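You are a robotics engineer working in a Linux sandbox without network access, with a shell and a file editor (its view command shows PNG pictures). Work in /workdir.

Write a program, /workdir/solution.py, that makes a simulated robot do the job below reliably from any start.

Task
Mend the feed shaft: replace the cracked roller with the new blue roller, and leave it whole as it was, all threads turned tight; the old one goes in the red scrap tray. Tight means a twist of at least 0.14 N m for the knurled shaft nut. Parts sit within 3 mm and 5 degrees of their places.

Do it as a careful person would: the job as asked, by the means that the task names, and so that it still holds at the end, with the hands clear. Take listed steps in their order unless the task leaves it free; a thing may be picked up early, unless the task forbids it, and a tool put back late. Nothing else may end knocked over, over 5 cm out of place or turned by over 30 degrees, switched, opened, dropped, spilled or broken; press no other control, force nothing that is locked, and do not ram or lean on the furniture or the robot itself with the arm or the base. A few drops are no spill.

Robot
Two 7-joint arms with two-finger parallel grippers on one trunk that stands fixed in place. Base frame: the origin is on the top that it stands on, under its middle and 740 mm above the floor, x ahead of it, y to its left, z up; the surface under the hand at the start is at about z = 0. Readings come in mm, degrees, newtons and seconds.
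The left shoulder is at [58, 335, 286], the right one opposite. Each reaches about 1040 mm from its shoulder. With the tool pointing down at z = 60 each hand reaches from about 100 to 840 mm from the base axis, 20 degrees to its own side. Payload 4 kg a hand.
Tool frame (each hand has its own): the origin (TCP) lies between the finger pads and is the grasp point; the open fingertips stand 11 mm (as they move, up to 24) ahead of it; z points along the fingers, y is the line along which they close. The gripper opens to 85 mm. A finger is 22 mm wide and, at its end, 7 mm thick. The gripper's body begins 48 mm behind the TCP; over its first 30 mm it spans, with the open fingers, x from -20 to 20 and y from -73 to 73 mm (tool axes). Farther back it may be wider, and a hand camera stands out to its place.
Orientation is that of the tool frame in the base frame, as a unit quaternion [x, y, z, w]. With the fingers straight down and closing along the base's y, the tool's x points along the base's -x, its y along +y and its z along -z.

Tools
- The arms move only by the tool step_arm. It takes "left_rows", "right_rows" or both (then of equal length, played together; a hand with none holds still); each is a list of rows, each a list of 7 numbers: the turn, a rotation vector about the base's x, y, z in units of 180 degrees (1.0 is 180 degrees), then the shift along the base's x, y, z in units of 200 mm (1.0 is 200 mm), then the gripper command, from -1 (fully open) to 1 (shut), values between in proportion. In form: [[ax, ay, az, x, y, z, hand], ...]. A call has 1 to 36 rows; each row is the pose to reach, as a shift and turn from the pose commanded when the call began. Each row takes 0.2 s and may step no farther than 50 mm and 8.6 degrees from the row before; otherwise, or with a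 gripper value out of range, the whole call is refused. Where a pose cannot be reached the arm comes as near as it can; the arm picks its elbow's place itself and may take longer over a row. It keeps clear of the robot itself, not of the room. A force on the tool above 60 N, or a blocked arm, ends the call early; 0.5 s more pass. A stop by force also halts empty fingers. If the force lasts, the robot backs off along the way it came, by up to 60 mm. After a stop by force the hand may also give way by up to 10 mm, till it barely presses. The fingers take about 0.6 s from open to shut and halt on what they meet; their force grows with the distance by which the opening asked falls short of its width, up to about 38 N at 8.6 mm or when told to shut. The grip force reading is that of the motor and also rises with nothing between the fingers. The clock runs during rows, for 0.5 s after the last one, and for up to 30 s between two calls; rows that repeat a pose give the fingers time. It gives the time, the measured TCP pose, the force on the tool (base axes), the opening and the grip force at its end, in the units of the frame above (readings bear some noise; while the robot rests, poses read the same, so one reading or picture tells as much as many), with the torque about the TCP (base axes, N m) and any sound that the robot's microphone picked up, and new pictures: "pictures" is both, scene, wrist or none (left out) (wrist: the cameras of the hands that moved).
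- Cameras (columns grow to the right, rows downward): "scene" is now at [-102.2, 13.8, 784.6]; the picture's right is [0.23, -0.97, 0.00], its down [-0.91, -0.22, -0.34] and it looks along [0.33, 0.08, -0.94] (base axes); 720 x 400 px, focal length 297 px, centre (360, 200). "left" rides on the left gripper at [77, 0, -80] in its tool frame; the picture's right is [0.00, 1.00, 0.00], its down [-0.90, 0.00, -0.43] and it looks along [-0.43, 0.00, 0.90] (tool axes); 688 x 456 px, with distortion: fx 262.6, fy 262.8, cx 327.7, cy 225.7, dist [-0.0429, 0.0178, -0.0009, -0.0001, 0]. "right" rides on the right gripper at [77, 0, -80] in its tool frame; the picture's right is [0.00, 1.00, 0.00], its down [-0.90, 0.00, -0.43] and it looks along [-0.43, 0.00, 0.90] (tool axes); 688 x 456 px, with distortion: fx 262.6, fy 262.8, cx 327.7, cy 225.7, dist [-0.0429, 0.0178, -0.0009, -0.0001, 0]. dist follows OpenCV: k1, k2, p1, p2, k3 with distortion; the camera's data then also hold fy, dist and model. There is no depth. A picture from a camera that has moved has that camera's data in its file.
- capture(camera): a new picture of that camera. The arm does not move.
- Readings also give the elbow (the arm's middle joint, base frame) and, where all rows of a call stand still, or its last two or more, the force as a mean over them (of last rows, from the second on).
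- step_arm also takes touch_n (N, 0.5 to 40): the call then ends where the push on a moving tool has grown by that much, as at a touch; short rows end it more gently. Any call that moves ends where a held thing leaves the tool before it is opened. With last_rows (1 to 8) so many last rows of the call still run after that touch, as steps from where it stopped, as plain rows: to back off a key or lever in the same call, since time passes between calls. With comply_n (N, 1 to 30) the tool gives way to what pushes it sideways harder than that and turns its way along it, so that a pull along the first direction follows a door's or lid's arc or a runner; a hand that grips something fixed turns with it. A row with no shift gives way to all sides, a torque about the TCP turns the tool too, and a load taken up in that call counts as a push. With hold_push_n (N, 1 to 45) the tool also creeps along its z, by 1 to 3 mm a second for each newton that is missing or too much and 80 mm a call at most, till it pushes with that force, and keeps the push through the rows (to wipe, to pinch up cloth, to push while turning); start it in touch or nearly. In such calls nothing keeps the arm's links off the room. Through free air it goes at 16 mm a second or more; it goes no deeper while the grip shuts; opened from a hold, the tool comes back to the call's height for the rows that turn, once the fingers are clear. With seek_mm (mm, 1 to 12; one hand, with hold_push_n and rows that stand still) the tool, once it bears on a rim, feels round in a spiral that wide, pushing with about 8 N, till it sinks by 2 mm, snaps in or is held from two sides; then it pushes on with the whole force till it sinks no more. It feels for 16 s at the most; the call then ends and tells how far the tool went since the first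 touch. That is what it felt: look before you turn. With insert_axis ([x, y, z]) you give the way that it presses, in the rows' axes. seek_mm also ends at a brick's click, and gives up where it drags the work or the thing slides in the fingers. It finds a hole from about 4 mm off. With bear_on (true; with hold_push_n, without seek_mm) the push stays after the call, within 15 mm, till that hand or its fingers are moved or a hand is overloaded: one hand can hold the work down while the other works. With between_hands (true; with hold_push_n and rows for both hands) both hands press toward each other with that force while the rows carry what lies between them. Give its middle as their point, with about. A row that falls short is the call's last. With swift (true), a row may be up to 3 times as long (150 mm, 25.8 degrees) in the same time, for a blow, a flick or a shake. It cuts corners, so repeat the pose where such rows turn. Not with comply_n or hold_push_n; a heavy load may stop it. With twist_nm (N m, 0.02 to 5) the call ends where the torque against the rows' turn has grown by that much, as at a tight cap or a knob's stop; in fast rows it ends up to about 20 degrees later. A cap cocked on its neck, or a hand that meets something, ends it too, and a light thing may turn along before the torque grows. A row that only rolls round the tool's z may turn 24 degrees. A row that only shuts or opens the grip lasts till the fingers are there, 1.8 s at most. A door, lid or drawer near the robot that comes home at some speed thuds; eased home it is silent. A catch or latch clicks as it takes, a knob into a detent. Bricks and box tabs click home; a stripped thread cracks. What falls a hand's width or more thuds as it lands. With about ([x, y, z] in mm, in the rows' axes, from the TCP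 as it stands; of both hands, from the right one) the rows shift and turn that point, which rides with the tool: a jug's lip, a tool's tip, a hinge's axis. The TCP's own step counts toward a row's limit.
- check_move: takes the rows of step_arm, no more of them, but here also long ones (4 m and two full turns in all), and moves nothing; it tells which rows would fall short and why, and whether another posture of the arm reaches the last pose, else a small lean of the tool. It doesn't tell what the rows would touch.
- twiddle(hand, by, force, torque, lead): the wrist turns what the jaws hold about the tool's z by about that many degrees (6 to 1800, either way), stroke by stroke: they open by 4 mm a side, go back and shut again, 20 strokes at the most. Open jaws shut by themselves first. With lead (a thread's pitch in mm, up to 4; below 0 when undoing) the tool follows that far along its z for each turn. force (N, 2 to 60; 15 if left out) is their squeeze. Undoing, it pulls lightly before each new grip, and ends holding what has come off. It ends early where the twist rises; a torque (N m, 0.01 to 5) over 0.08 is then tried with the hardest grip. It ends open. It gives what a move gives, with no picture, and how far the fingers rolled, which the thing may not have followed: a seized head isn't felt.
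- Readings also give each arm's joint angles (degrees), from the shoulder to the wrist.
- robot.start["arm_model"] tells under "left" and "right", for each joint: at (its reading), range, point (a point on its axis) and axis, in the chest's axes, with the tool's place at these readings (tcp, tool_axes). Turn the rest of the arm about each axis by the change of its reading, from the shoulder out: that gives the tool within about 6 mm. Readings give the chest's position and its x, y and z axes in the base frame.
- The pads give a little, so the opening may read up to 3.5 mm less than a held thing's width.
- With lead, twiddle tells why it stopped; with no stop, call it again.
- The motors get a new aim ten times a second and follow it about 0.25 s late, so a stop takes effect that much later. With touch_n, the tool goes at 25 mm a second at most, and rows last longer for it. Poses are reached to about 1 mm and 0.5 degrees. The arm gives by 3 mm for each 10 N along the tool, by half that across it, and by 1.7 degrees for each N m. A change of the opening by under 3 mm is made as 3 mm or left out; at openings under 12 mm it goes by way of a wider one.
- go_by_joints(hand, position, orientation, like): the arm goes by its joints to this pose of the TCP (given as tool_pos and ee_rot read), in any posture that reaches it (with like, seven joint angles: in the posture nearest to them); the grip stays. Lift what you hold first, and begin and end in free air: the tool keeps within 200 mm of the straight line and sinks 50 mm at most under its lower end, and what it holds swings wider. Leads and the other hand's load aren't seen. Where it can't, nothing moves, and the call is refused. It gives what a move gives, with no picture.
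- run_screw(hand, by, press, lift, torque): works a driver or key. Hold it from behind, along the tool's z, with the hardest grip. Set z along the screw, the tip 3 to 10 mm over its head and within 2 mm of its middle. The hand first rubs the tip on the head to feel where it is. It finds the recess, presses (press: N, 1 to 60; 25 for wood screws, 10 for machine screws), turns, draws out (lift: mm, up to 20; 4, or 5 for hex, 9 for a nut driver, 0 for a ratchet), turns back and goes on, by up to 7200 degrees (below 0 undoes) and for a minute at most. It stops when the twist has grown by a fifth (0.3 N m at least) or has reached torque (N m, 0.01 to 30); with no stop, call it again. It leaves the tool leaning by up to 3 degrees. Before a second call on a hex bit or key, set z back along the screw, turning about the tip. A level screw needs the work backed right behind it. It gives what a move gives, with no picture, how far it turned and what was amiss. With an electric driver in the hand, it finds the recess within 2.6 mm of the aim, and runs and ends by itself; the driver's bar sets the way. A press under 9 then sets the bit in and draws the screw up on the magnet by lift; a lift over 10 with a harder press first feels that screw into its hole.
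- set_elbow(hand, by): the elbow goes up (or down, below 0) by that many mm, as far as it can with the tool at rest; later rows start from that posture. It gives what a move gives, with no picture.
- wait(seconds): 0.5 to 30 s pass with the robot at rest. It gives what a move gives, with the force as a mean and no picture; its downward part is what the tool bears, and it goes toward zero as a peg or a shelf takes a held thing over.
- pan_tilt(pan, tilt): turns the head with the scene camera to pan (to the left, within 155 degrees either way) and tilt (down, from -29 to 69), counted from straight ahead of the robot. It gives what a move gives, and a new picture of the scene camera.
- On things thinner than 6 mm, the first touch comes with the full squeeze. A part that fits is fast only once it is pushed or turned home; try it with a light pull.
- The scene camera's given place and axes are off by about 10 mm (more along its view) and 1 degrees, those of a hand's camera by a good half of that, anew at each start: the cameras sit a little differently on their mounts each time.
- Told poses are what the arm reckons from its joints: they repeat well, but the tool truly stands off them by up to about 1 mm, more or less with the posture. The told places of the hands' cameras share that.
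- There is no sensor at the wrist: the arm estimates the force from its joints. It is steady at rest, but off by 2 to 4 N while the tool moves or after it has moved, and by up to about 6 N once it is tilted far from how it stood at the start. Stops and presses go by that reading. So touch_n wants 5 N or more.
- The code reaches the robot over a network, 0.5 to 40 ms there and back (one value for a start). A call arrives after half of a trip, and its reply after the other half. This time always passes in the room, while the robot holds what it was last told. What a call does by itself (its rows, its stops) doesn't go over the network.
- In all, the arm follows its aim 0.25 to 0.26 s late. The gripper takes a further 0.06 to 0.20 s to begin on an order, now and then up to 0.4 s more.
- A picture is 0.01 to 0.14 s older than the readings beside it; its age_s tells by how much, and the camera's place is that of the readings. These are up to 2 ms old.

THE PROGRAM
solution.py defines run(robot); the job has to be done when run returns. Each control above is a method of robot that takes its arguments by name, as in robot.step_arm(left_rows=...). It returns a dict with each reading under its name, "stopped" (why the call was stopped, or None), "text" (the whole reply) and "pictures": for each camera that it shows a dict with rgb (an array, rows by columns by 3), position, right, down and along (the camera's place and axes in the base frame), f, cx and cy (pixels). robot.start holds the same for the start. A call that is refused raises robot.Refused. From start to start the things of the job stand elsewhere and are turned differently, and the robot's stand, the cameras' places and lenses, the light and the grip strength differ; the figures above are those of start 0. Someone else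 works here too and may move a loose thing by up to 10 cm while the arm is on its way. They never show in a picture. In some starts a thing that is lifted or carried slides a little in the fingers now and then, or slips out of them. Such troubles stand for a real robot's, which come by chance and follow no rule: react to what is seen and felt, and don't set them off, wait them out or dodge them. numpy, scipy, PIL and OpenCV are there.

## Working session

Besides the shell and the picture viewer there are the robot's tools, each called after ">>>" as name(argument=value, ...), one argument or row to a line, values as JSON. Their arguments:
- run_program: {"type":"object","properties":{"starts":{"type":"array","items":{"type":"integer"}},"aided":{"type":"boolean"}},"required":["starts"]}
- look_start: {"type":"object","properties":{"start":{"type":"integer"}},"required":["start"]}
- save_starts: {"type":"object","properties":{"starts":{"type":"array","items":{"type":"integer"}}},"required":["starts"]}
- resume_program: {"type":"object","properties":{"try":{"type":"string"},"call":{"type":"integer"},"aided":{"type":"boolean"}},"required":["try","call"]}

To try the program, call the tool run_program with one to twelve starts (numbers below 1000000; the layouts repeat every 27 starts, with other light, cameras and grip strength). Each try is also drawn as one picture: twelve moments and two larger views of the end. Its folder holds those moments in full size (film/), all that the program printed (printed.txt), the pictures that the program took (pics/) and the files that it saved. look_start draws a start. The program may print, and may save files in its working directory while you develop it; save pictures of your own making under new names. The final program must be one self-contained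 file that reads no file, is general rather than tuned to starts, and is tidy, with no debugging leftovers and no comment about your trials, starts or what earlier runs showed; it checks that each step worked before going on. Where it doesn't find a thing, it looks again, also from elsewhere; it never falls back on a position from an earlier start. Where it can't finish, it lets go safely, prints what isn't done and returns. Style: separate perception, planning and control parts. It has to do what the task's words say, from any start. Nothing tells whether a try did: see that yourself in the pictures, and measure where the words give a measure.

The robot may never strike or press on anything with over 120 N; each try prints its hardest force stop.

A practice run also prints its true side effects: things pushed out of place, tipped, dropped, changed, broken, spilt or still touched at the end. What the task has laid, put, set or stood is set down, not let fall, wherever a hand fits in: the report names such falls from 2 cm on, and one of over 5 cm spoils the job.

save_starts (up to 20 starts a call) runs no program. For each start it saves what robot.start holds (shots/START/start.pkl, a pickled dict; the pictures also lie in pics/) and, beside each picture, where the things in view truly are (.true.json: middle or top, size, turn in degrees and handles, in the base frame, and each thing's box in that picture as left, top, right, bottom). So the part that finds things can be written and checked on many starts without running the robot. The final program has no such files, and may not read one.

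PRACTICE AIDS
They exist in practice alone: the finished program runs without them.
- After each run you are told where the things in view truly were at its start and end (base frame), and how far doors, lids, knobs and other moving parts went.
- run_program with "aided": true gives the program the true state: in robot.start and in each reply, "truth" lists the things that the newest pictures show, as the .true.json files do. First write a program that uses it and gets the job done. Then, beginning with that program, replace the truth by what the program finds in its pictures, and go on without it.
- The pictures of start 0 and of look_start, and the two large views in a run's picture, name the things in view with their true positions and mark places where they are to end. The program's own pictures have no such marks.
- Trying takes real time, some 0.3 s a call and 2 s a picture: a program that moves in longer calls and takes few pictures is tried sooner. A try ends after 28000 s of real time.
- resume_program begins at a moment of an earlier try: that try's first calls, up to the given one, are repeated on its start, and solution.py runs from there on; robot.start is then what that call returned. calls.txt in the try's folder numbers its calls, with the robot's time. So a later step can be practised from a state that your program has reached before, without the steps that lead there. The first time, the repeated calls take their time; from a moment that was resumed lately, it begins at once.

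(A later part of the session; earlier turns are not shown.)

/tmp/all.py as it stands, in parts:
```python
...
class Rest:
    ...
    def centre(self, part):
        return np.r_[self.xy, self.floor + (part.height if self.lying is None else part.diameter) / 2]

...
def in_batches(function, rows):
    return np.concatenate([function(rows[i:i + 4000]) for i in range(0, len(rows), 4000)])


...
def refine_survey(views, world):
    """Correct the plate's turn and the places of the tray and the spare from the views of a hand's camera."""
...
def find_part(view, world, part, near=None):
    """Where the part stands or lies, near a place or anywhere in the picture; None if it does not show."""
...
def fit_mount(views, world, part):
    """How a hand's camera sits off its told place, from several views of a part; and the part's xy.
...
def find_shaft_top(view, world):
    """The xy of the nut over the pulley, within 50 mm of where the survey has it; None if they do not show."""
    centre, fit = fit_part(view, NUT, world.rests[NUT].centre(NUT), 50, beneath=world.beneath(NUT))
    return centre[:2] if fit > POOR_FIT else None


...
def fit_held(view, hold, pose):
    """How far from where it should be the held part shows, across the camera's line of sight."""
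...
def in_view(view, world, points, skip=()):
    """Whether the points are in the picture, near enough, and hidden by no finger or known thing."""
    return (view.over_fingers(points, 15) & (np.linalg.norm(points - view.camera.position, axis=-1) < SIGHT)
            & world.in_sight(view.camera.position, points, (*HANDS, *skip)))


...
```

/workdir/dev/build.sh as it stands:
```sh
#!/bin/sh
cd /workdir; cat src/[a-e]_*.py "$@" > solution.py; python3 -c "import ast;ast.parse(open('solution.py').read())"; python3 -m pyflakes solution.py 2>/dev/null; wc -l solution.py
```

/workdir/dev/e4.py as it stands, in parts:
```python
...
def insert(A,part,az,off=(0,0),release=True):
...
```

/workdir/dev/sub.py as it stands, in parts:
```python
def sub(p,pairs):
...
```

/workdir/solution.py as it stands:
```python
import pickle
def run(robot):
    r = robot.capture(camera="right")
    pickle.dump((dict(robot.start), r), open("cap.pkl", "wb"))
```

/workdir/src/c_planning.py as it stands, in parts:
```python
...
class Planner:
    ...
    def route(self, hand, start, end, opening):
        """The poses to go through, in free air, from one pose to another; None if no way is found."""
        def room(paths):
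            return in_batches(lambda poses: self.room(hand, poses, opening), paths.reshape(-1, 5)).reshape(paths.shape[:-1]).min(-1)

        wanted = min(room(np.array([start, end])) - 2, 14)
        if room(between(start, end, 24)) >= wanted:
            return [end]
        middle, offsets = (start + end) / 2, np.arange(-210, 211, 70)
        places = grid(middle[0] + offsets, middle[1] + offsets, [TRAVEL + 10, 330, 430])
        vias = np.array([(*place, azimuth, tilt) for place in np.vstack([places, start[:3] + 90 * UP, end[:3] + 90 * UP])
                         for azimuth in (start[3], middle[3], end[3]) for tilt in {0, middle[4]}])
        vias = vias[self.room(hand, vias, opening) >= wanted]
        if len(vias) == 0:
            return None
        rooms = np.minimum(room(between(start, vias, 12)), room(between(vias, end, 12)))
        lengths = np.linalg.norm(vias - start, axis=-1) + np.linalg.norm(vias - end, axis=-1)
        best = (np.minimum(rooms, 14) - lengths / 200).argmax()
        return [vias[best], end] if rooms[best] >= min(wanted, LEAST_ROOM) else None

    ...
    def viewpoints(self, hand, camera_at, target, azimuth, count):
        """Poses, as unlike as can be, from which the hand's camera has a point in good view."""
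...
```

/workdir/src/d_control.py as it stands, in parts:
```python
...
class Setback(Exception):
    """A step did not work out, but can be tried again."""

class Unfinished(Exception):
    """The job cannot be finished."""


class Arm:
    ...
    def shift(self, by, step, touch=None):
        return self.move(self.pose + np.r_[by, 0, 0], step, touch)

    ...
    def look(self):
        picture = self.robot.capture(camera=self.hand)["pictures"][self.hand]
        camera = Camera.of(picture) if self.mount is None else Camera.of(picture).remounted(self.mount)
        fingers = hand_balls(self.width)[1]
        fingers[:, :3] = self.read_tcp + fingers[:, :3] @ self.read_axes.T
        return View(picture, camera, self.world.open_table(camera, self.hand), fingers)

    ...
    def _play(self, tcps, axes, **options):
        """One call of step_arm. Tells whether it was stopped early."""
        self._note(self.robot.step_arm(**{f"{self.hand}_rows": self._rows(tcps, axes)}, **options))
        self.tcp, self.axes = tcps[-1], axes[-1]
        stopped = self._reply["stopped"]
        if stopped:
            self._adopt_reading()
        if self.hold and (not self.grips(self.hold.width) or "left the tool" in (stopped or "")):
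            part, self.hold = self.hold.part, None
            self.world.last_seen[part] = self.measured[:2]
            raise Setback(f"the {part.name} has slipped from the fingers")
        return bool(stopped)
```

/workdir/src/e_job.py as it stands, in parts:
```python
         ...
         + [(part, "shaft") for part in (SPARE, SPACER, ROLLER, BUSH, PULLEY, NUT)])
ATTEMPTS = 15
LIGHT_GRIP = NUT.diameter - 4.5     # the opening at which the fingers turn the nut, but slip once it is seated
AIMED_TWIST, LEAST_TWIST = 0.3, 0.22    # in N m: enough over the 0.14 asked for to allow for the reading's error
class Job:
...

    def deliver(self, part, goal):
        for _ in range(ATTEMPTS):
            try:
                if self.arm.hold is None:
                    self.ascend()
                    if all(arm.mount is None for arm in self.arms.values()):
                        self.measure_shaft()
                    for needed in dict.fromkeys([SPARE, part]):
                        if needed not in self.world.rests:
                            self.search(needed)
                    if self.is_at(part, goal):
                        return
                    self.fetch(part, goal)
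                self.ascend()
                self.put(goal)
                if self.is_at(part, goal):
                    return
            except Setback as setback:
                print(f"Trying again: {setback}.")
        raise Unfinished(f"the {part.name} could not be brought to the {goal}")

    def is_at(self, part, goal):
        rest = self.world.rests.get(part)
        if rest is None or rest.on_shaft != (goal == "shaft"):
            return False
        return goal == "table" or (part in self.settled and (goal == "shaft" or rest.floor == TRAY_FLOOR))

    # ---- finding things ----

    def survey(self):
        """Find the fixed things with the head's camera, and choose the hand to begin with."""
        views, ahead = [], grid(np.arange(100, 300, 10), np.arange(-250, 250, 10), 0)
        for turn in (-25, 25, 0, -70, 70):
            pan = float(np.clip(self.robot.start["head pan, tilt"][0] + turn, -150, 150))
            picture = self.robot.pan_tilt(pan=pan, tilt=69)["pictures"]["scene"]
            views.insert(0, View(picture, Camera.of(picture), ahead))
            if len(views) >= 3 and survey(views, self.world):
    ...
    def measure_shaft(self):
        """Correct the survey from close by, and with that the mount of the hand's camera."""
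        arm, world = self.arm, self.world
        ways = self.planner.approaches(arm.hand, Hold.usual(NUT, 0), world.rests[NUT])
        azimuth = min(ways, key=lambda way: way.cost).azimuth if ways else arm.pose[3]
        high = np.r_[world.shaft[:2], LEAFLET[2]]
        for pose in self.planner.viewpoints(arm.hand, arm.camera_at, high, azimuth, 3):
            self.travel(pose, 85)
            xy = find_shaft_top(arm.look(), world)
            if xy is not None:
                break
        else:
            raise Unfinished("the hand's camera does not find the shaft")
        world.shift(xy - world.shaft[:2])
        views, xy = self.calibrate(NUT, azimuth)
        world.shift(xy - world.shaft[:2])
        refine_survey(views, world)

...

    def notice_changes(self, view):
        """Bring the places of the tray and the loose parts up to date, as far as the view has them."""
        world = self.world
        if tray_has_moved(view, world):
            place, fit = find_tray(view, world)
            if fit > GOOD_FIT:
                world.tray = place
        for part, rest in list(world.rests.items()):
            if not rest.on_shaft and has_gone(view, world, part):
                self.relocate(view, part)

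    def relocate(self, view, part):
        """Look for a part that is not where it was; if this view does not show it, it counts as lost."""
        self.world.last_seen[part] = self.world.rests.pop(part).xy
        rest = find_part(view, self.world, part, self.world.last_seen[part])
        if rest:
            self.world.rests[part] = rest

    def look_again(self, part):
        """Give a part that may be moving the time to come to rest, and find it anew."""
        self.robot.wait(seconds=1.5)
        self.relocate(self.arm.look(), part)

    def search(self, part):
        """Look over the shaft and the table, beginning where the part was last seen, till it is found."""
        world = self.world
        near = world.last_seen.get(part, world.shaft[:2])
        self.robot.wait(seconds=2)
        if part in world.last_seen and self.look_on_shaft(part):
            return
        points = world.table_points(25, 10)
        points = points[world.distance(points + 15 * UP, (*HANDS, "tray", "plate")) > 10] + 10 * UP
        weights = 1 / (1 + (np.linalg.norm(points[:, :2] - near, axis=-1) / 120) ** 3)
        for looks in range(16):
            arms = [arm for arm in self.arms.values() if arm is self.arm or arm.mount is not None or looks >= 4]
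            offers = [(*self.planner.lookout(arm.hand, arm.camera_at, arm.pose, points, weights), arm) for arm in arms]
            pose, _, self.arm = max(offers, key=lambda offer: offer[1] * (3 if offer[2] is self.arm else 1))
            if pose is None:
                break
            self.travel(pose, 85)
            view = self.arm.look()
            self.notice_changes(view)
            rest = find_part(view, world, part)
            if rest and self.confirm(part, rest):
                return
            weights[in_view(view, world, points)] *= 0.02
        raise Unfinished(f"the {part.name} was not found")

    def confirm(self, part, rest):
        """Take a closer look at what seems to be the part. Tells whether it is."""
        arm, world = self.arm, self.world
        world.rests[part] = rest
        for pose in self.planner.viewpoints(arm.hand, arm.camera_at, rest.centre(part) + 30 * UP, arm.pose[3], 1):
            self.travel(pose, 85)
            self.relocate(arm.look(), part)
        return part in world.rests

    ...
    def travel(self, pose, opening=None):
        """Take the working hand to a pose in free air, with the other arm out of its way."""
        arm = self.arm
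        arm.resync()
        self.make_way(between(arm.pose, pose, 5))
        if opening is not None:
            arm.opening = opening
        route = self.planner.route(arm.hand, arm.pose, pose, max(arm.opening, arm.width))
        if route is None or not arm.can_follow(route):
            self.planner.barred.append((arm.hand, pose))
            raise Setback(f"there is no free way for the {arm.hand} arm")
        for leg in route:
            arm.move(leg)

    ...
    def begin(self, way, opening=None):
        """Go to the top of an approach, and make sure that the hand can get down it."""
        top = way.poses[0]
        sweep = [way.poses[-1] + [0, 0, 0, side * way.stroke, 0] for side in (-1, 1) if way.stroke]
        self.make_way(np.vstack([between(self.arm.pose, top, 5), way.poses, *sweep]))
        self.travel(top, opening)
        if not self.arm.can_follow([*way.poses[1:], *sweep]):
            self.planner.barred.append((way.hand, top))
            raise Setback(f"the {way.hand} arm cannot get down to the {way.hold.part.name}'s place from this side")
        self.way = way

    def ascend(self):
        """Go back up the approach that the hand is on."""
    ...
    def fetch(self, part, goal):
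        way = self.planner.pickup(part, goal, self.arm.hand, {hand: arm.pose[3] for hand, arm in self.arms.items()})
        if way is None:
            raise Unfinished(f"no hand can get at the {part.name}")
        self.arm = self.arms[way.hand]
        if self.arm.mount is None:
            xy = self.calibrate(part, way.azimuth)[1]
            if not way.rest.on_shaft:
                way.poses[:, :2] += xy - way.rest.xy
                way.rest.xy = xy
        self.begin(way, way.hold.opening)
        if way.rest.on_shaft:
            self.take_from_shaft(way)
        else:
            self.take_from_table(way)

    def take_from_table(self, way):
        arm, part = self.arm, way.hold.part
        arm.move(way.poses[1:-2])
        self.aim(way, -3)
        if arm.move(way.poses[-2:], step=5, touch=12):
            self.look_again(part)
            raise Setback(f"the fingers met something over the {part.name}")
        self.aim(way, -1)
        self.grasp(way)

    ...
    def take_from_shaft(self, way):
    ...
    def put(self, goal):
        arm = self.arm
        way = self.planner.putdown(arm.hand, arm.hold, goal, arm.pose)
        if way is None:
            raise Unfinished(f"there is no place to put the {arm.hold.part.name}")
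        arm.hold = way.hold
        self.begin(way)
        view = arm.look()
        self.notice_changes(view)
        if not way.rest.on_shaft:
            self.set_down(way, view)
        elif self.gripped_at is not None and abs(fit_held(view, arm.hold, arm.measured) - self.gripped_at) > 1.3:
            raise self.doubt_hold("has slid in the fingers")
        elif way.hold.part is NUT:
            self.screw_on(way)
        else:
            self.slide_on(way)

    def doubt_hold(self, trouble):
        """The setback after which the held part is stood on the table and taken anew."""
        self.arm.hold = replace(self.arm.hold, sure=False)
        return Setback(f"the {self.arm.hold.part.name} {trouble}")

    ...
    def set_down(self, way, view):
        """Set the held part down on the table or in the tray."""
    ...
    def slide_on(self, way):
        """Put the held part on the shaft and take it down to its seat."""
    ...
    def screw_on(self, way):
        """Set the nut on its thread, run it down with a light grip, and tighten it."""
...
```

```bash
cd /workdir && python3 - <<'EOF'
import sys; sys.path.insert(0,'dev')
from sub import sub
sub('src/c_planning.py',[
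('''        """The poses to go through, in free air, from one pose to another; None if no way is found."""
        def room(paths):
            return in_batches(lambda poses: self.room(hand, poses, opening), paths.reshape(-1, 5)).reshape(paths.shape[:-1]).min(-1)
''','''        """The poses to go through, in free air, from one pose to another; None if no way is found."""
        high = [np.r_[pose[:2], max(pose[2], LEAFLET[2] + 40), pose[3:]] for pose in (start, end)]
        for stops in ([start, end], [start, *high, end]):
            legs = [self._leg(hand, a, b, opening) for a, b in zip(stops, stops[1:])]
            if all(legs):
                return sum(legs, [])
        return None

    def _leg(self, hand, start, end, opening):
        """A route with one corner at the most."""
        def room(paths):
            rooms = in_batches(lambda poses: self.room(hand, poses, opening), paths.reshape(-1, 5))
            return rooms.reshape(paths.shape[:-1]).min(-1)
'''),
])
sub('src/d_control.py',[
('''class Unfinished(Exception):''','''class Slip(Setback):
    """The held part has left the fingers."""


class Unfinished(Exception):'''),
('raise Setback(f"the {part.name} has slipped from the fingers")','raise Slip(f"the {part.name} has slipped from the fingers")'),
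])
sub('src/e_job.py',[
('ATTEMPTS = 15','ATTEMPTS = 24'),
('''    # ---- finding things ----
''','''    @contextmanager
    def trying(self, hand, pose):
        """Have the planner shun this pose if what is done there meets with a setback."""
        try:
            yield
        except Setback as setback:
            if not isinstance(setback, Slip):
                self.planner.failed.append((hand, pose))
            raise

    # ---- finding things ----
'''),
(('''        for pose in self.planner.viewpoints(arm.hand, arm.camera_at, high, azimuth, 3):''','''    def notice_changes('''),
'''        for view in self.views_from(self.planner.viewpoints(arm.hand, arm.camera_at, high, azimuth, 5)):
            xy = find_shaft_top(view, world)
            if xy is not None:
                break
        else:
            raise Unfinished("the hand's camera does not find the shaft")
        world.shift(xy - world.shaft[:2])
        views, xy = self.calibrate(NUT, self.viewpoints_of(NUT, azimuth))
        world.shift(xy - world.shaft[:2])
        refine_survey(views, world)

    def calibrate_second_hand(self, wanted):
        """Measure the mount of the camera on a part that it can view well, near the one that is wanted."""
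        rests, shoulder = self.world.rests, self.world.linkages[self.arm.hand].shoulder
        parts = [part for part, rest in rests.items() if part is wanted or not rest.on_shaft]
        parts.sort(key=lambda part: (rests[part].lying is not None, np.linalg.norm(rests[part].xy - rests[wanted].xy)))
        for part in parts:
            x, y = rests[part].xy - shoulder[:2]
            poses = self.viewpoints_of(part, np.degrees(np.arctan2(y, x)))
            if len(poses) == MOUNT_VIEWS:
                xy = self.calibrate(part, poses)[1]
                if not rests[part].on_shaft:
                    rests[part].xy = xy
                return
        raise Setback(f"the {self.arm.hand} camera has no part to be measured on")

    def viewpoints_of(self, part, azimuth):
        top = self.world.rests[part].centre(part) + part.height / 2 * UP
        return self.planner.viewpoints(self.arm.hand, self.arm.camera_at, top, azimuth, MOUNT_VIEWS)

    def calibrate(self, part, poses):
        """Measure the mount of the hand's camera by viewing a part from these poses. Gives the views and its xy."""
        arm = self.arm
        if poses and abs(poses[-1][3] - arm.pose[3]) < abs(poses[0][3] - arm.pose[3]):
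            poses.reverse()
        views = list(self.views_from(poses))
        result = fit_mount(views, self.world, part)
        if result is None:
            self.planner.failed += [(arm.hand, pose) for pose in poses]
            if views and not self.world.rests[part].on_shaft:
                self.look_again(part)
            raise Setback(f"the {arm.hand} camera could not be measured on the {part.name}")
        arm.mount, xy = result
        return views, xy

    def views_from(self, poses):
        """Look from each of these poses that the hand can get to."""
        for pose in poses:
            try:
                with self.trying(self.arm.hand, pose):
                    self.travel(pose, 85)
            except Setback as setback:
                print(f"Leaving out a view: {setback}.")
            else:
                yield self.arm.look()

'''),
('''            self.travel(pose, 85)
            view = self.arm.look()
            self.notice_changes(view)
            rest = find_part(view, world, part)
            if rest and self.confirm(part, rest):
                return
            weights[in_view(view, world, points)] *= 0.02
''','''            for view in self.views_from([pose]):
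                self.notice_changes(view)
                rest = find_part(view, world, part)
                if rest and self.confirm(part, rest):
                    return
                weights[in_view(view, world, points)] *= 0.02
'''),
('for looks in range(16):','for looks in range(24):'),
('''        for pose in self.planner.viewpoints(arm.hand, arm.camera_at, rest.centre(part) + 30 * UP, arm.pose[3], 1):
            self.travel(pose, 85)
            self.relocate(arm.look(), part)
''','''        poses = self.planner.viewpoints(arm.hand, arm.camera_at, rest.centre(part) + 30 * UP, arm.pose[3], 1)
        for view in self.views_from(poses):
            self.relocate(view, part)
'''),
('''            self.planner.barred.append((arm.hand, pose))
''',''),
('''            self.planner.barred.append((way.hand, top))
''',''),
(('''        if self.arm.mount is None:
            xy = self.calibrate(part''','''    def take_from_table('''),'''        with self.trying(way.hand, way.poses[-1]):
            if self.arm.mount is None:
                self.calibrate_second_hand(part)
                return
            self.begin(way, way.hold.opening)
            if way.rest.on_shaft:
                self.take_from_shaft(way)
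            else:
                self.take_from_table(way)

'''),
(('''        self.begin(way)
        view = arm.look()''','''    def doubt_hold('''),'''        with self.trying(way.hand, way.poses[-1]):
            self.begin(way)
        view = arm.look()
        self.notice_changes(view)
        if not way.rest.on_shaft:
            with self.trying(way.hand, way.poses[-1]):
                self.set_down(way, view)
        elif self.gripped_at is not None and abs(fit_held(view, arm.hold, arm.measured) - self.gripped_at) > 1.3:
            raise self.doubt_hold("has slid in the fingers")
        elif way.hold.part is NUT:
            self.screw_on(way)
        else:
            self.slide_on(way)

'''),
(('''    def deliver(self, part, goal):''','''    def is_at('''),'''    def deliver(self, part, goal):
        for _ in range(ATTEMPTS):
            try:
                self.ascend()
                if self.arm.hold is None:
                    self.take_stock(part)
                    if not self.is_at(part, goal):
                        self.fetch(part, goal)
                        self.ascend()
                if self.arm.hold:
                    self.put(goal)
                if self.is_at(part, goal):
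                    return
            except Setback as setback:
                print(f"Trying again: {setback}.")
        raise Unfinished(f"the {part.name} could not be brought to the {goal}")

    def take_stock(self, part):
        """Make sure that the places of the shaft, the spare and this part are known."""
        if all(arm.mount is None for arm in self.arms.values()):
            self.measure_shaft()
        for needed in (SPARE, part):
            if needed not in self.world.rests:
                self.search(needed)

'''),
('''LIGHT_GRIP =''','''MOUNT_VIEWS = 5
LIGHT_GRIP ='''),
])
EOF
grep -n "barred" src/*.py dev/tail.py; dev/build.sh dev/tail.py dev/drop.py; (python3 dev/p1.py $(seq 0 13) > /tmp/a.txt & python3 dev/p1.py $(seq 14 26) > /tmp/b.txt; wait); cat /tmp/a.txt /tmp/b.txt | python3 -c "
import sys,re
for l in sys.stdin:
    ops=[o for o in l.split('|') if ':' in o]
    print(l.split()[:2],len(ops),'hands',''.join(re.findall(r':([lr])',l)),'minroom',min(map(int,re.findall(r' r(-?\d+)',l))),'parks',l.count('park'),re.findall(r'NO\w+',l),re.findall(r'±\d+',l))"
```

```text
1966 solution.py
['0', '7s'] 13 hands rrrrrrrrrrrrr minroom 14 parks 1 [] ['±70', '±70']
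['1', '5s'] 12 hands rrrrrrrrrrrr minroom 14 parks 1 [] ['±70', '±70']
['2', '5s'] 12 hands rrrrrrrrrrrr minroom 12 parks 3 [] ['±70', '±70']
['3', '6s'] 12 hands rrrrrrrrrrrr minroom 14 parks 1 [] ['±70', '±70']
['4', '5s'] 12 hands rrrrrrrrrrrr minroom 9 parks 2 [] ['±70', '±70']
['5', '4s'] 12 hands llllllllllll minroom 13 parks 1 [] ['±70', '±70']
['6', '5s'] 12 hands rrrrrrrrrrrr minroom 14 parks 1 [] ['±70', '±70']
['7', '4s'] 12 hands rrrrrrrrrrrr minroom 15 parks 2 [] ['±70', '±70']
['8', '6s'] 12 hands rrrrrrrrrrrr minroom 5 parks 2 [] ['±60', '±60']
['9', '5s'] 12 hands rrrrrrrrrrrr minroom 14 parks 1 [] ['±70', '±70']
['10', '7s'] 12 hands rrrrrrrrrrrr minroom 14 parks 1 [] ['±70', '±70']
['11', '5s'] 12 hands rrrrrrllllrr minroom 14 parks 4 [] ['±70', '±70']
['12', '4s'] 12 hands rrrrrrllrrrr minroom 14 parks 3 [] ['±70', '±70']
['13', '4s'] 12 hands rrrrrrrrrrrr minroom 14 parks 1 [] ['±70', '±70']
['14', '5s'] 12 hands rrrrrrrrrrrr minroom 12 parks 1 [] ['±40', '±40']
['15', '6s'] 12 hands rrrrrrrrrrrr minroom 13 parks 1 [] ['±70', '±70']
['16', '6s'] 12 hands rrrrrrrrrrrr minroom 11 parks 1 [] ['±60', '±60']
['17', '5s'] 12 hands rrrrrrrrrrrr minroom 10 parks 1 [] ['±70', '±70']
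['18', '5s'] 12 hands llllllllllll minroom 7 parks 3 [] ['±50', '±50']
['19', '5s'] 12 hands llllllllllll minroom 11 parks 1 [] ['±70', '±70']
['20', '5s'] 12 hands llllllllllll minroom 14 parks 2 [] ['±70', '±70']
['21', '5s'] 12 hands rrrrrrrrrrrr minroom 6 parks 3 [] ['±70', '±70']
['22', '5s'] 12 hands rrrrrrrrrrrr minroom 8 parks 2 [] ['±70', '±70']
['23', '4s'] 12 hands rrrrrrrrrrrr minroom 14 parks 2 [] ['±70', '±70']
['24', '5s'] 12 hands rrrrrrrrrrrr minroom 12 parks 1 [] ['±70', '±70']
['25', '5s'] 12 hands rrrrrrrrrrrr minroom 9 parks 2 [] ['±70', '±70']
['26', '4s'] 12 hands llllllllllll minroom 14 parks 2 [] ['±70', '±70']
```

```bash
cd /workdir && ls && wc -l src/*.py && cat dev/build.sh && cat src/a_model.py
```

```text
dev
pics
runs
shots
solution.py
src
start0
summ.py
  372 src/a_model.py
  491 src/b_perception.py
  306 src/c_planning.py
  172 src/d_control.py
  552 src/e_job.py
 1893 total
#!/bin/sh
cd /workdir; cat src/[a-e]_*.py "$@" > solution.py; python3 -c "import ast;ast.parse(open('solution.py').read())"; python3 -m pyflakes solution.py 2>/dev/null; wc -l solution.py
"""Mend the feed shaft: swap the cracked roller for the spare blue one.

The nut is unscrewed, the parts above the cracked roller are stood on the table, the cracked
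roller is set in the scrap tray, and the shaft is built up again with the spare in its place.

The file has five parts: model, perception, planning, control and the job itself.
Lengths are in mm and angles in degrees, in the base frame.

A pose of a hand is an array (x, y, z, azimuth, tilt): the place of its grip point, the
direction in which its camera stands out, and how far its wrist leans that way.
"""
from contextlib import contextmanager
from dataclasses import dataclass, replace
from functools import cached_property
from itertools import combinations
from typing import Optional

import cv2
import numpy as np
from scipy.optimize import least_squares
from scipy.spatial.transform import Rotation

# ======================================================================================
# Model: the things of the job, the robot's shape and reach, and what stands where
# ======================================================================================


@dataclass(frozen=True)
class Part:
    """A ring that sits on the shaft."""
    name: str
    colour: str
    diameter: float
    height: float
    seat: float            # height of its underside when it is in its place
    finger_gap: float      # the fingertips stay this far above its underside
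    hub: float = 0.0       # radius of its white hub, if it has one


NUT = Part("shaft nut", "steel", 28, 12, 171, 2.5)
PULLEY = Part("belt pulley", "green", 34, 12, 158, 2.5)
BUSH = Part("brass bush", "brass", 18, 14, 144, 2.5)
ROLLER = Part("upper roller", "blue", 30, 24, 120, 5, hub=9.8)
SPACER = Part("long spacer", "black", 16, 34, 86, 7)
CRACKED = Part("cracked roller", "grey", 30, 24, 62, 4, hub=9.8)
SPARE = Part("new roller", "blue", 30, 24, 62, 4, hub=9.8)
STACK = (CRACKED, SPACER, ROLLER, BUSH, PULLEY, NUT)

BORE = 4.2                                  # radius of every part's bore
SHAFT_TOP = 183.0
SHAFT_SHOULDER = 169.0                      # where the threaded end widens to the plain shaft
THREAD_START = 178.5                        # the nut's underside as it rests on the thread
PITCH = 1.25
THREAD_TURNS = 6.3
TABLE = np.array([655.0, 355.0])            # half length, half width
PLATE = np.array([50.0, 35.0, 8.0])         # the same, and the height
TRAY = np.array([65.0, 50.0, 30.0])
TRAY_FLOOR = 4.0
LEAFLET = np.array([210.0, 96.5, 265.0])    # with its stand
LEAFLET_LEAN = 142.0                        # how far the card's top stands behind its foot

HANDS = ("left", "right")
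GRIP_AHEAD = 16.0                           # from the TCP along the fingers to the grip point
UP = np.array([0.0, 0.0, 1.0])


def wrap(angle):
    return (angle + 180) % 360 - 180


def heading(angle):
    """Level unit vectors in these directions."""
    a = np.radians(angle)
    return np.stack([np.cos(a), np.sin(a), np.zeros_like(a)], -1)


def unit(v):
    return v / np.maximum(np.linalg.norm(v, axis=-1, keepdims=True), 1e-9)


def grid(*axes):
    """Every combination of the axes' values, one to a row."""
    return np.stack(np.meshgrid(*map(np.atleast_1d, axes), indexing="ij"), -1).reshape(-1, len(axes)).astype(float)


def placed(places, points):
    """Points of a thing's own frame, with the thing at each of the places (x, y, yaw)."""
    p = np.asarray(places, float)[..., None, :]
    return (p * [1, 1, 0] + points[:, :1] * heading(p[..., 2]) + points[:, 1:2] * heading(p[..., 2] + 90)
            + points[:, 2:] * UP)


def local(points, place):
    """Points in the frame of a thing at the place (x, y, yaw)."""
    return (points - [place[0], place[1], 0]) @ np.stack([heading(place[2]), heading(place[2] + 90), UP], -1)


def tool_frames(poses):
    """The TCP and the tool's axes (as columns) at each pose."""
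    poses = np.asarray(poses, float)
    out, tilt = heading(poses[..., 3]), np.radians(poses[..., 4:5])
    x = out * np.cos(tilt) - UP * np.sin(tilt)
    z = -out * np.sin(tilt) - UP * np.cos(tilt)
    return poses[..., :3] - GRIP_AHEAD * z, np.stack([x, np.cross(z, x), z], -1)


def pose_of(tcp, axes):
    """The inverse of tool_frames."""
    angles = np.arctan2([axes[0, 1], -axes[2, 0]], [-axes[1, 1], -axes[2, 2]])
    return np.r_[tcp + GRIP_AHEAD * axes[:, 2], np.degrees(angles)]


def fingertip_reach(opening):
    """How far the fingertips stand ahead of the grip point."""
    return np.interp(opening, [0, 28, 34, 42, 60, 85], [24.3, 24, 23.4, 22.4, 19.5, 11]) - GRIP_AHEAD


def fingertip_depth(opening, tilt):
    """How far the fingertips' lowest corner is under the grip point."""
    return fingertip_reach(opening) * np.cos(np.radians(tilt)) + 11 * abs(np.sin(np.radians(tilt)))


def hand_balls(opening):
    """Balls (x, y, z, radius in the tool frame) that cover the camera and the wrist, and the fingers."""
    tip, half, knuckle = fingertip_reach(opening) + GRIP_AHEAD, opening / 2, 39 + 0.17 * opening
    balls = [(84, 0, -88, 22), (55, 0, -108, 14), (52, 22, -152, 26), (52, -22, -152, 26), (0, 0, -70, 21),
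             (-42, 0, -97, 17), (0, 0, -118, 40), (0, 0, -165, 46), (0, 0, -215, 46), (0, 0, -262, 46), (0, 0, -310, 56)]
    finger = [(7, half + 3.5, tip - 4, 4.5), (-7, half + 3.5, tip - 4, 4.5), (0, half + 6, tip - 18, 11),
              (0, half + 11, tip - 36, 14), (0, (half + knuckle) / 2 + 5, tip - 58, 19),
              (0, knuckle, -64, 20), (0, 22, -80, 21)]
    return np.array(balls, float), np.array([(x, side * y, z, r) for side in (1, -1) for x, y, z, r in finger])


@dataclass
class Hold:
    """How a part sits in the jaws.

    When the tool has this tilt, the part is upright; or it lies level, with its axis `lying`
    degrees from the hand's azimuth. The middle of its underside is then `out` from the grip
    point toward the camera's side, and `below` under it. A hold that is not `sure` will do to
    set the part down, but not to meet the shaft.
    """
    part: Part
    tilt: float
    out: float
    below: float
    lying: Optional[float] = None
    sure: bool = True

    @classmethod
    def usual(cls, part, tilt):
        return cls(part, tilt, 0.0, part.finger_gap + fingertip_depth(part.diameter, tilt))

    @classmethod
    def level(cls, part, tilt, lying):
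        """A hold on a part that lies on its side: across it if `lying` is 0, by its ends if it is 90."""
        hold = cls(part, tilt, 0.0, 0.0, lying)
        hold.below = max(2.5 + fingertip_depth(hold.width, tilt), part.diameter / 2)
        if hold.can_right:
            hold.out = np.sign(tilt) * (part.height / 2 - cls.usual(part, hold.righted().tilt).below)
        return hold

    @property
    def width(self):
        return self.part.height if self.lying else self.part.diameter

    @property
    def opening(self):
        """The jaws' opening for coming at the part or letting it go."""
        return self.width + 14

    @property
    def can_right(self):
        """Whether a quarter turn of the wrist stands the lying part up, with the hand clear of the table."""
        return self.lying == 0 and abs(self.tilt) >= 30

    def righted(self):
        """The same hold after that quarter turn."""
        side, part = np.sign(self.tilt), self.part
        return Hold(part, self.tilt - 90 * side, side * (self.below - part.diameter / 2),
                    part.height / 2 - side * self.out, sure=False)

    def pose(self, xy, z, azimuth):
        """The hand's pose that has the part over xy with its underside at z."""
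        x, y, _ = np.r_[xy[:2], 0] - self.out * heading(azimuth)
        return np.array([x, y, z + self.below, azimuth, self.tilt])

    def base(self, pose):
        """The middle of the part's underside, with the hand at a pose of the hold's tilt."""
        return pose[:3] + self.out * heading(pose[3]) - self.below * UP


@dataclass
class Rest:
    """Where a part is: how high its underside, and the direction of its axis if it lies on its side."""
    xy: np.ndarray
    floor: float = 0.0
    lying: Optional[float] = None
    on_shaft: bool = False

    def centre(self, part):
        return np.r_[self.xy, self.floor + (part.height if self.lying is None else part.diameter) / 2]

    def axis(self):
        return UP if self.lying is None else heading(self.lying)


class Linkage:
    """An arm's reach, reckoned with its elbow straight up."""

    def __init__(self, start, hand):
        model, chest = start["arm_model"][hand], np.array(start["chest axes"])
        points = start["chest position"] + np.array(list(model["point"]) + [model["tcp"]]) @ chest
        self.shoulder = np.r_[points[0, :2], points[1, 2]]
        self.upper, self.fore, self.tool = (np.linalg.norm(points[j] - points[j + 2]) for j in (1, 3, 5))
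        self.limits = np.abs(model["range"]).max(1)
        self.roll_sign = np.sign(np.subtract(model["point"][6], model["tcp"]) @ model["axis"][6])

    def solve(self, poses):
        """The joint angles, the elbow, the wrist, and the room in degrees to the nearest joint limit."""
        tcp, axes = tool_frames(poses)
        wrist = tcp - self.tool * axes[..., 2]
        x, y, z = np.moveaxis(wrist - self.shoulder, -1, 0)
        radius, swing = np.hypot(x, y), np.degrees(np.arctan2(y, x))
        cosine = (radius ** 2 + z ** 2 - self.upper ** 2 - self.fore ** 2) / (2 * self.upper * self.fore)
        bend = np.arccos(np.clip(cosine, -1, 1))
        lean = np.arctan2(radius, z) - np.arctan2(self.fore * np.sin(bend), self.upper + self.fore * np.cos(bend))
        forearm = tool_frames(np.stack([x, y, z, swing, np.degrees(lean + bend)], -1))[1] * [1, -1, -1]
        m = np.swapaxes(forearm, -1, -2) @ axes
        angles = np.degrees(np.stack([np.radians(swing), lean, 0 * lean, bend, np.arctan2(m[..., 1, 2], m[..., 0, 2]),
                                      np.arccos(np.clip(m[..., 2, 2], -1, 1)),
                                      np.arctan2(m[..., 2, 1], m[..., 2, 0])], -1))
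        elbow = self.shoulder + self.upper * (heading(swing) * np.sin(lean)[..., None] + UP * np.cos(lean)[..., None])
        room = np.minimum.reduce([(self.limits - np.abs(angles)).min(-1), angles[..., 3] - 20, (radius - 100) / 4])
        return angles, elbow, wrist, room

    def unwound(self, poses, last_joint=0.0):
        """The same poses, their azimuths counted so that the last joint never has to pass its end."""
        poses = np.array(poses, float)
        middle = self.solve(poses)[0][..., 0] + self.roll_sign * last_joint
        poses[..., 3] = middle + wrap(poses[..., 3] - middle)
        return poses


def to_post(points, xy, radius, top):
    """Signed distance to an upright cylinder; the next two do the same for a box and a rod."""
    out = np.hypot(points[..., 0] - xy[0], points[..., 1] - xy[1]) - radius
    above = points[..., 2] - top
    return np.hypot(np.maximum(out, 0), np.maximum(above, 0)) + np.minimum(np.maximum(out, above), 0)


def to_box(points, place, size, bottom=-50.0):
    p = local(points, place)
    x, y = np.abs(p[..., 0]) - size[0], np.abs(p[..., 1]) - size[1]
    z = np.maximum(p[..., 2] - size[2], bottom - p[..., 2])
    outside = np.sqrt(np.maximum(x, 0) ** 2 + np.maximum(y, 0) ** 2 + np.maximum(z, 0) ** 2)
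    return outside + np.minimum(np.maximum(np.maximum(x, y), z), 0)


def to_rod(points, a, b, radius):
    a, along = np.asarray(a, float), np.subtract(b, a)
    share = np.clip((points - a) @ along / (along @ along), 0, 1)
    return np.linalg.norm(points - a - share[..., None] * along, axis=-1) - radius


class World:
    """What stands where, as far as it is known. Places are (x, y, yaw)."""

    def __init__(self, linkages):
        self.linkages = linkages
        self.table = self.shaft = self.tray = self.leaflet = None
        self.rests = {}         # part: Rest, unless it is held or lost
        self.last_seen = {}     # part: xy, where to begin looking for it
        self.arms = {}          # hand: (elbow, TCP, tool axes)

    def on_shaft(self, height):
        return Rest(self.shaft[:2], height, on_shaft=True)

    def is_next_on_shaft(self, part):
        """Whether the shaft is built up just to this part's seat."""
        tops = [known.seat + known.height for known, rest in self.rests.items() if rest.on_shaft]
        return abs(max(tops, default=SPARE.seat) - part.seat) < 2

    def beneath(self, part):
        """The two largest parts close under this one on the shaft, which help to make it out."""
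        rest = self.rests[part]
        lower = [known for known, at in self.rests.items() if at.on_shaft and 0 < rest.floor - at.floor < 60]
        return sorted(lower, key=lambda known: -known.diameter)[:2] if rest.on_shaft else []

    def shift(self, by):
        """Move all that is known by this much in x and y."""
        for place in (self.table, self.shaft, self.tray, self.leaflet):
            place[:2] += by
        for rest in self.rests.values():
            rest.xy = self.shaft[:2] if rest.on_shaft else rest.xy + by
        self.last_seen = {part: xy + by for part, xy in self.last_seen.items()}

    def distance(self, points, skip=()):
        """Signed distance to the nearest thing, leaving out the parts, hands or names in `skip`."""
        found = [self._to_mast(points), self._to_leaflet(points) - 8, self._to_wall(points)]
        if "tray" not in skip:
            inside = to_box(points, self.tray, [TRAY[0] - 3, TRAY[1] - 3, 500], TRAY_FLOOR - 20)
            found.append(np.maximum(to_box(points, self.tray, TRAY), -inside))
        if "plate" not in skip:
            found.append(to_box(points, self.shaft, PLATE))
        if "shaft" not in skip:
            found += [to_post(points, self.shaft, 27, 46), to_post(points, self.shaft, 8, SHAFT_TOP)]
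        for part, rest in self.rests.items():
            if part not in skip and not (rest.on_shaft and "shaft" in skip):
                radius = part.diameter / 2 if rest.lying is None else np.hypot(part.diameter, part.height) / 2
                found.append(to_post(points, rest.xy, radius, 2 * rest.centre(part)[2] - rest.floor))
        for hand, linkage in self.linkages.items():
            found += [to_post(points, linkage.shoulder, 48, 290),
                      to_rod(points, linkage.shoulder - 36 * UP, linkage.shoulder, 64)]
            if hand not in skip:
                elbow, tcp, axes = self.arms[hand]
                wrist = tcp - linkage.tool * axes[:, 2]
                found += [to_rod(points, linkage.shoulder, elbow, 55), to_rod(points, elbow, wrist, 50),
                          to_rod(points, wrist, tcp - 100 * axes[:, 2], 60),
                          np.linalg.norm(points - tcp - axes @ [15, 0, -60], axis=-1) - 100]
        return np.minimum.reduce(found)

    def arm_balls(self):
        """Balls (x, y, z, radius) along both arms, from their feet to their wrists."""
        centres = []
        for hand, linkage in self.linkages.items():
            elbow, tcp, axes = self.arms[hand]
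            joints = [linkage.shoulder * [1, 1, 0], linkage.shoulder, elbow, tcp - linkage.tool * axes[:, 2]]
            centres += [np.linspace(a, b, 12) for a, b in zip(joints, joints[1:])]
        return np.insert(np.vstack(centres), 3, 48, axis=1)

    def inside_table(self, points):
        """How far within the table's edge the points lie."""
        return (TABLE - np.abs(local(points, self.table)[..., :2])).min(-1)

    def floor(self, points):
        """The height of what a part would stand on at these points."""
        low = points * [1, 1, 0]
        return np.select([to_box(low, self.tray, TRAY) < 0, to_box(low, self.shaft, PLATE) < 0],
                         [TRAY_FLOOR, PLATE[2]], 0.0)

    def table_points(self, step, edge):
        """A grid over the table's top that keeps `edge` from its rim."""
        x, y = (np.arange(edge - half, half - edge, step) for half in TABLE)
        return placed(self.table, grid(x, y, 0))

    def open_table(self, camera, hand):
        """The nearest points of bare table that this hand's camera should have in its picture."""
        points = self.table_points(18, 30)
        points = points[camera.frames(points) & (self.distance(points, HANDS) > 20)]
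        points = points[np.argsort(np.linalg.norm(points - camera.position, axis=-1))[:300]]
        return points[self.in_sight(camera.position, points, (hand,))]

    def in_sight(self, eye, points, skip=()):
        """Whether no known thing stands between the eye and each of the points."""
        rays = eye + np.linspace(0.1, 0.98, 40)[:, None, None] * (points - eye)
        return self.distance(rays, skip).min(0) > 0

    @staticmethod
    def _to_mast(points):
        return np.minimum.reduce([to_post(points, (0, 0), 48, 85), to_box(points, (-20, 0, 0), (102, 32, 114), 86),
                                  to_rod(points, (0, 0, 110), (-115, 0, 650), 22)])

    def _to_leaflet(self, points):
        normal = unit(np.array([0, -LEAFLET[2], LEAFLET_LEAN]))
        face = (local(points, self.leaflet) + [0, LEAFLET[1], 0]) @ normal
        return np.maximum(face, to_box(points, self.leaflet, LEAFLET))

    def _to_wall(self, points):
        """Walls may stand at the table's ends and at its edge behind the leaflet."""
        p = local(points, self.table)
        return np.minimum(TABLE[0] - np.abs(p[..., 0]), TABLE[1] - p[..., 1]) - 10
```

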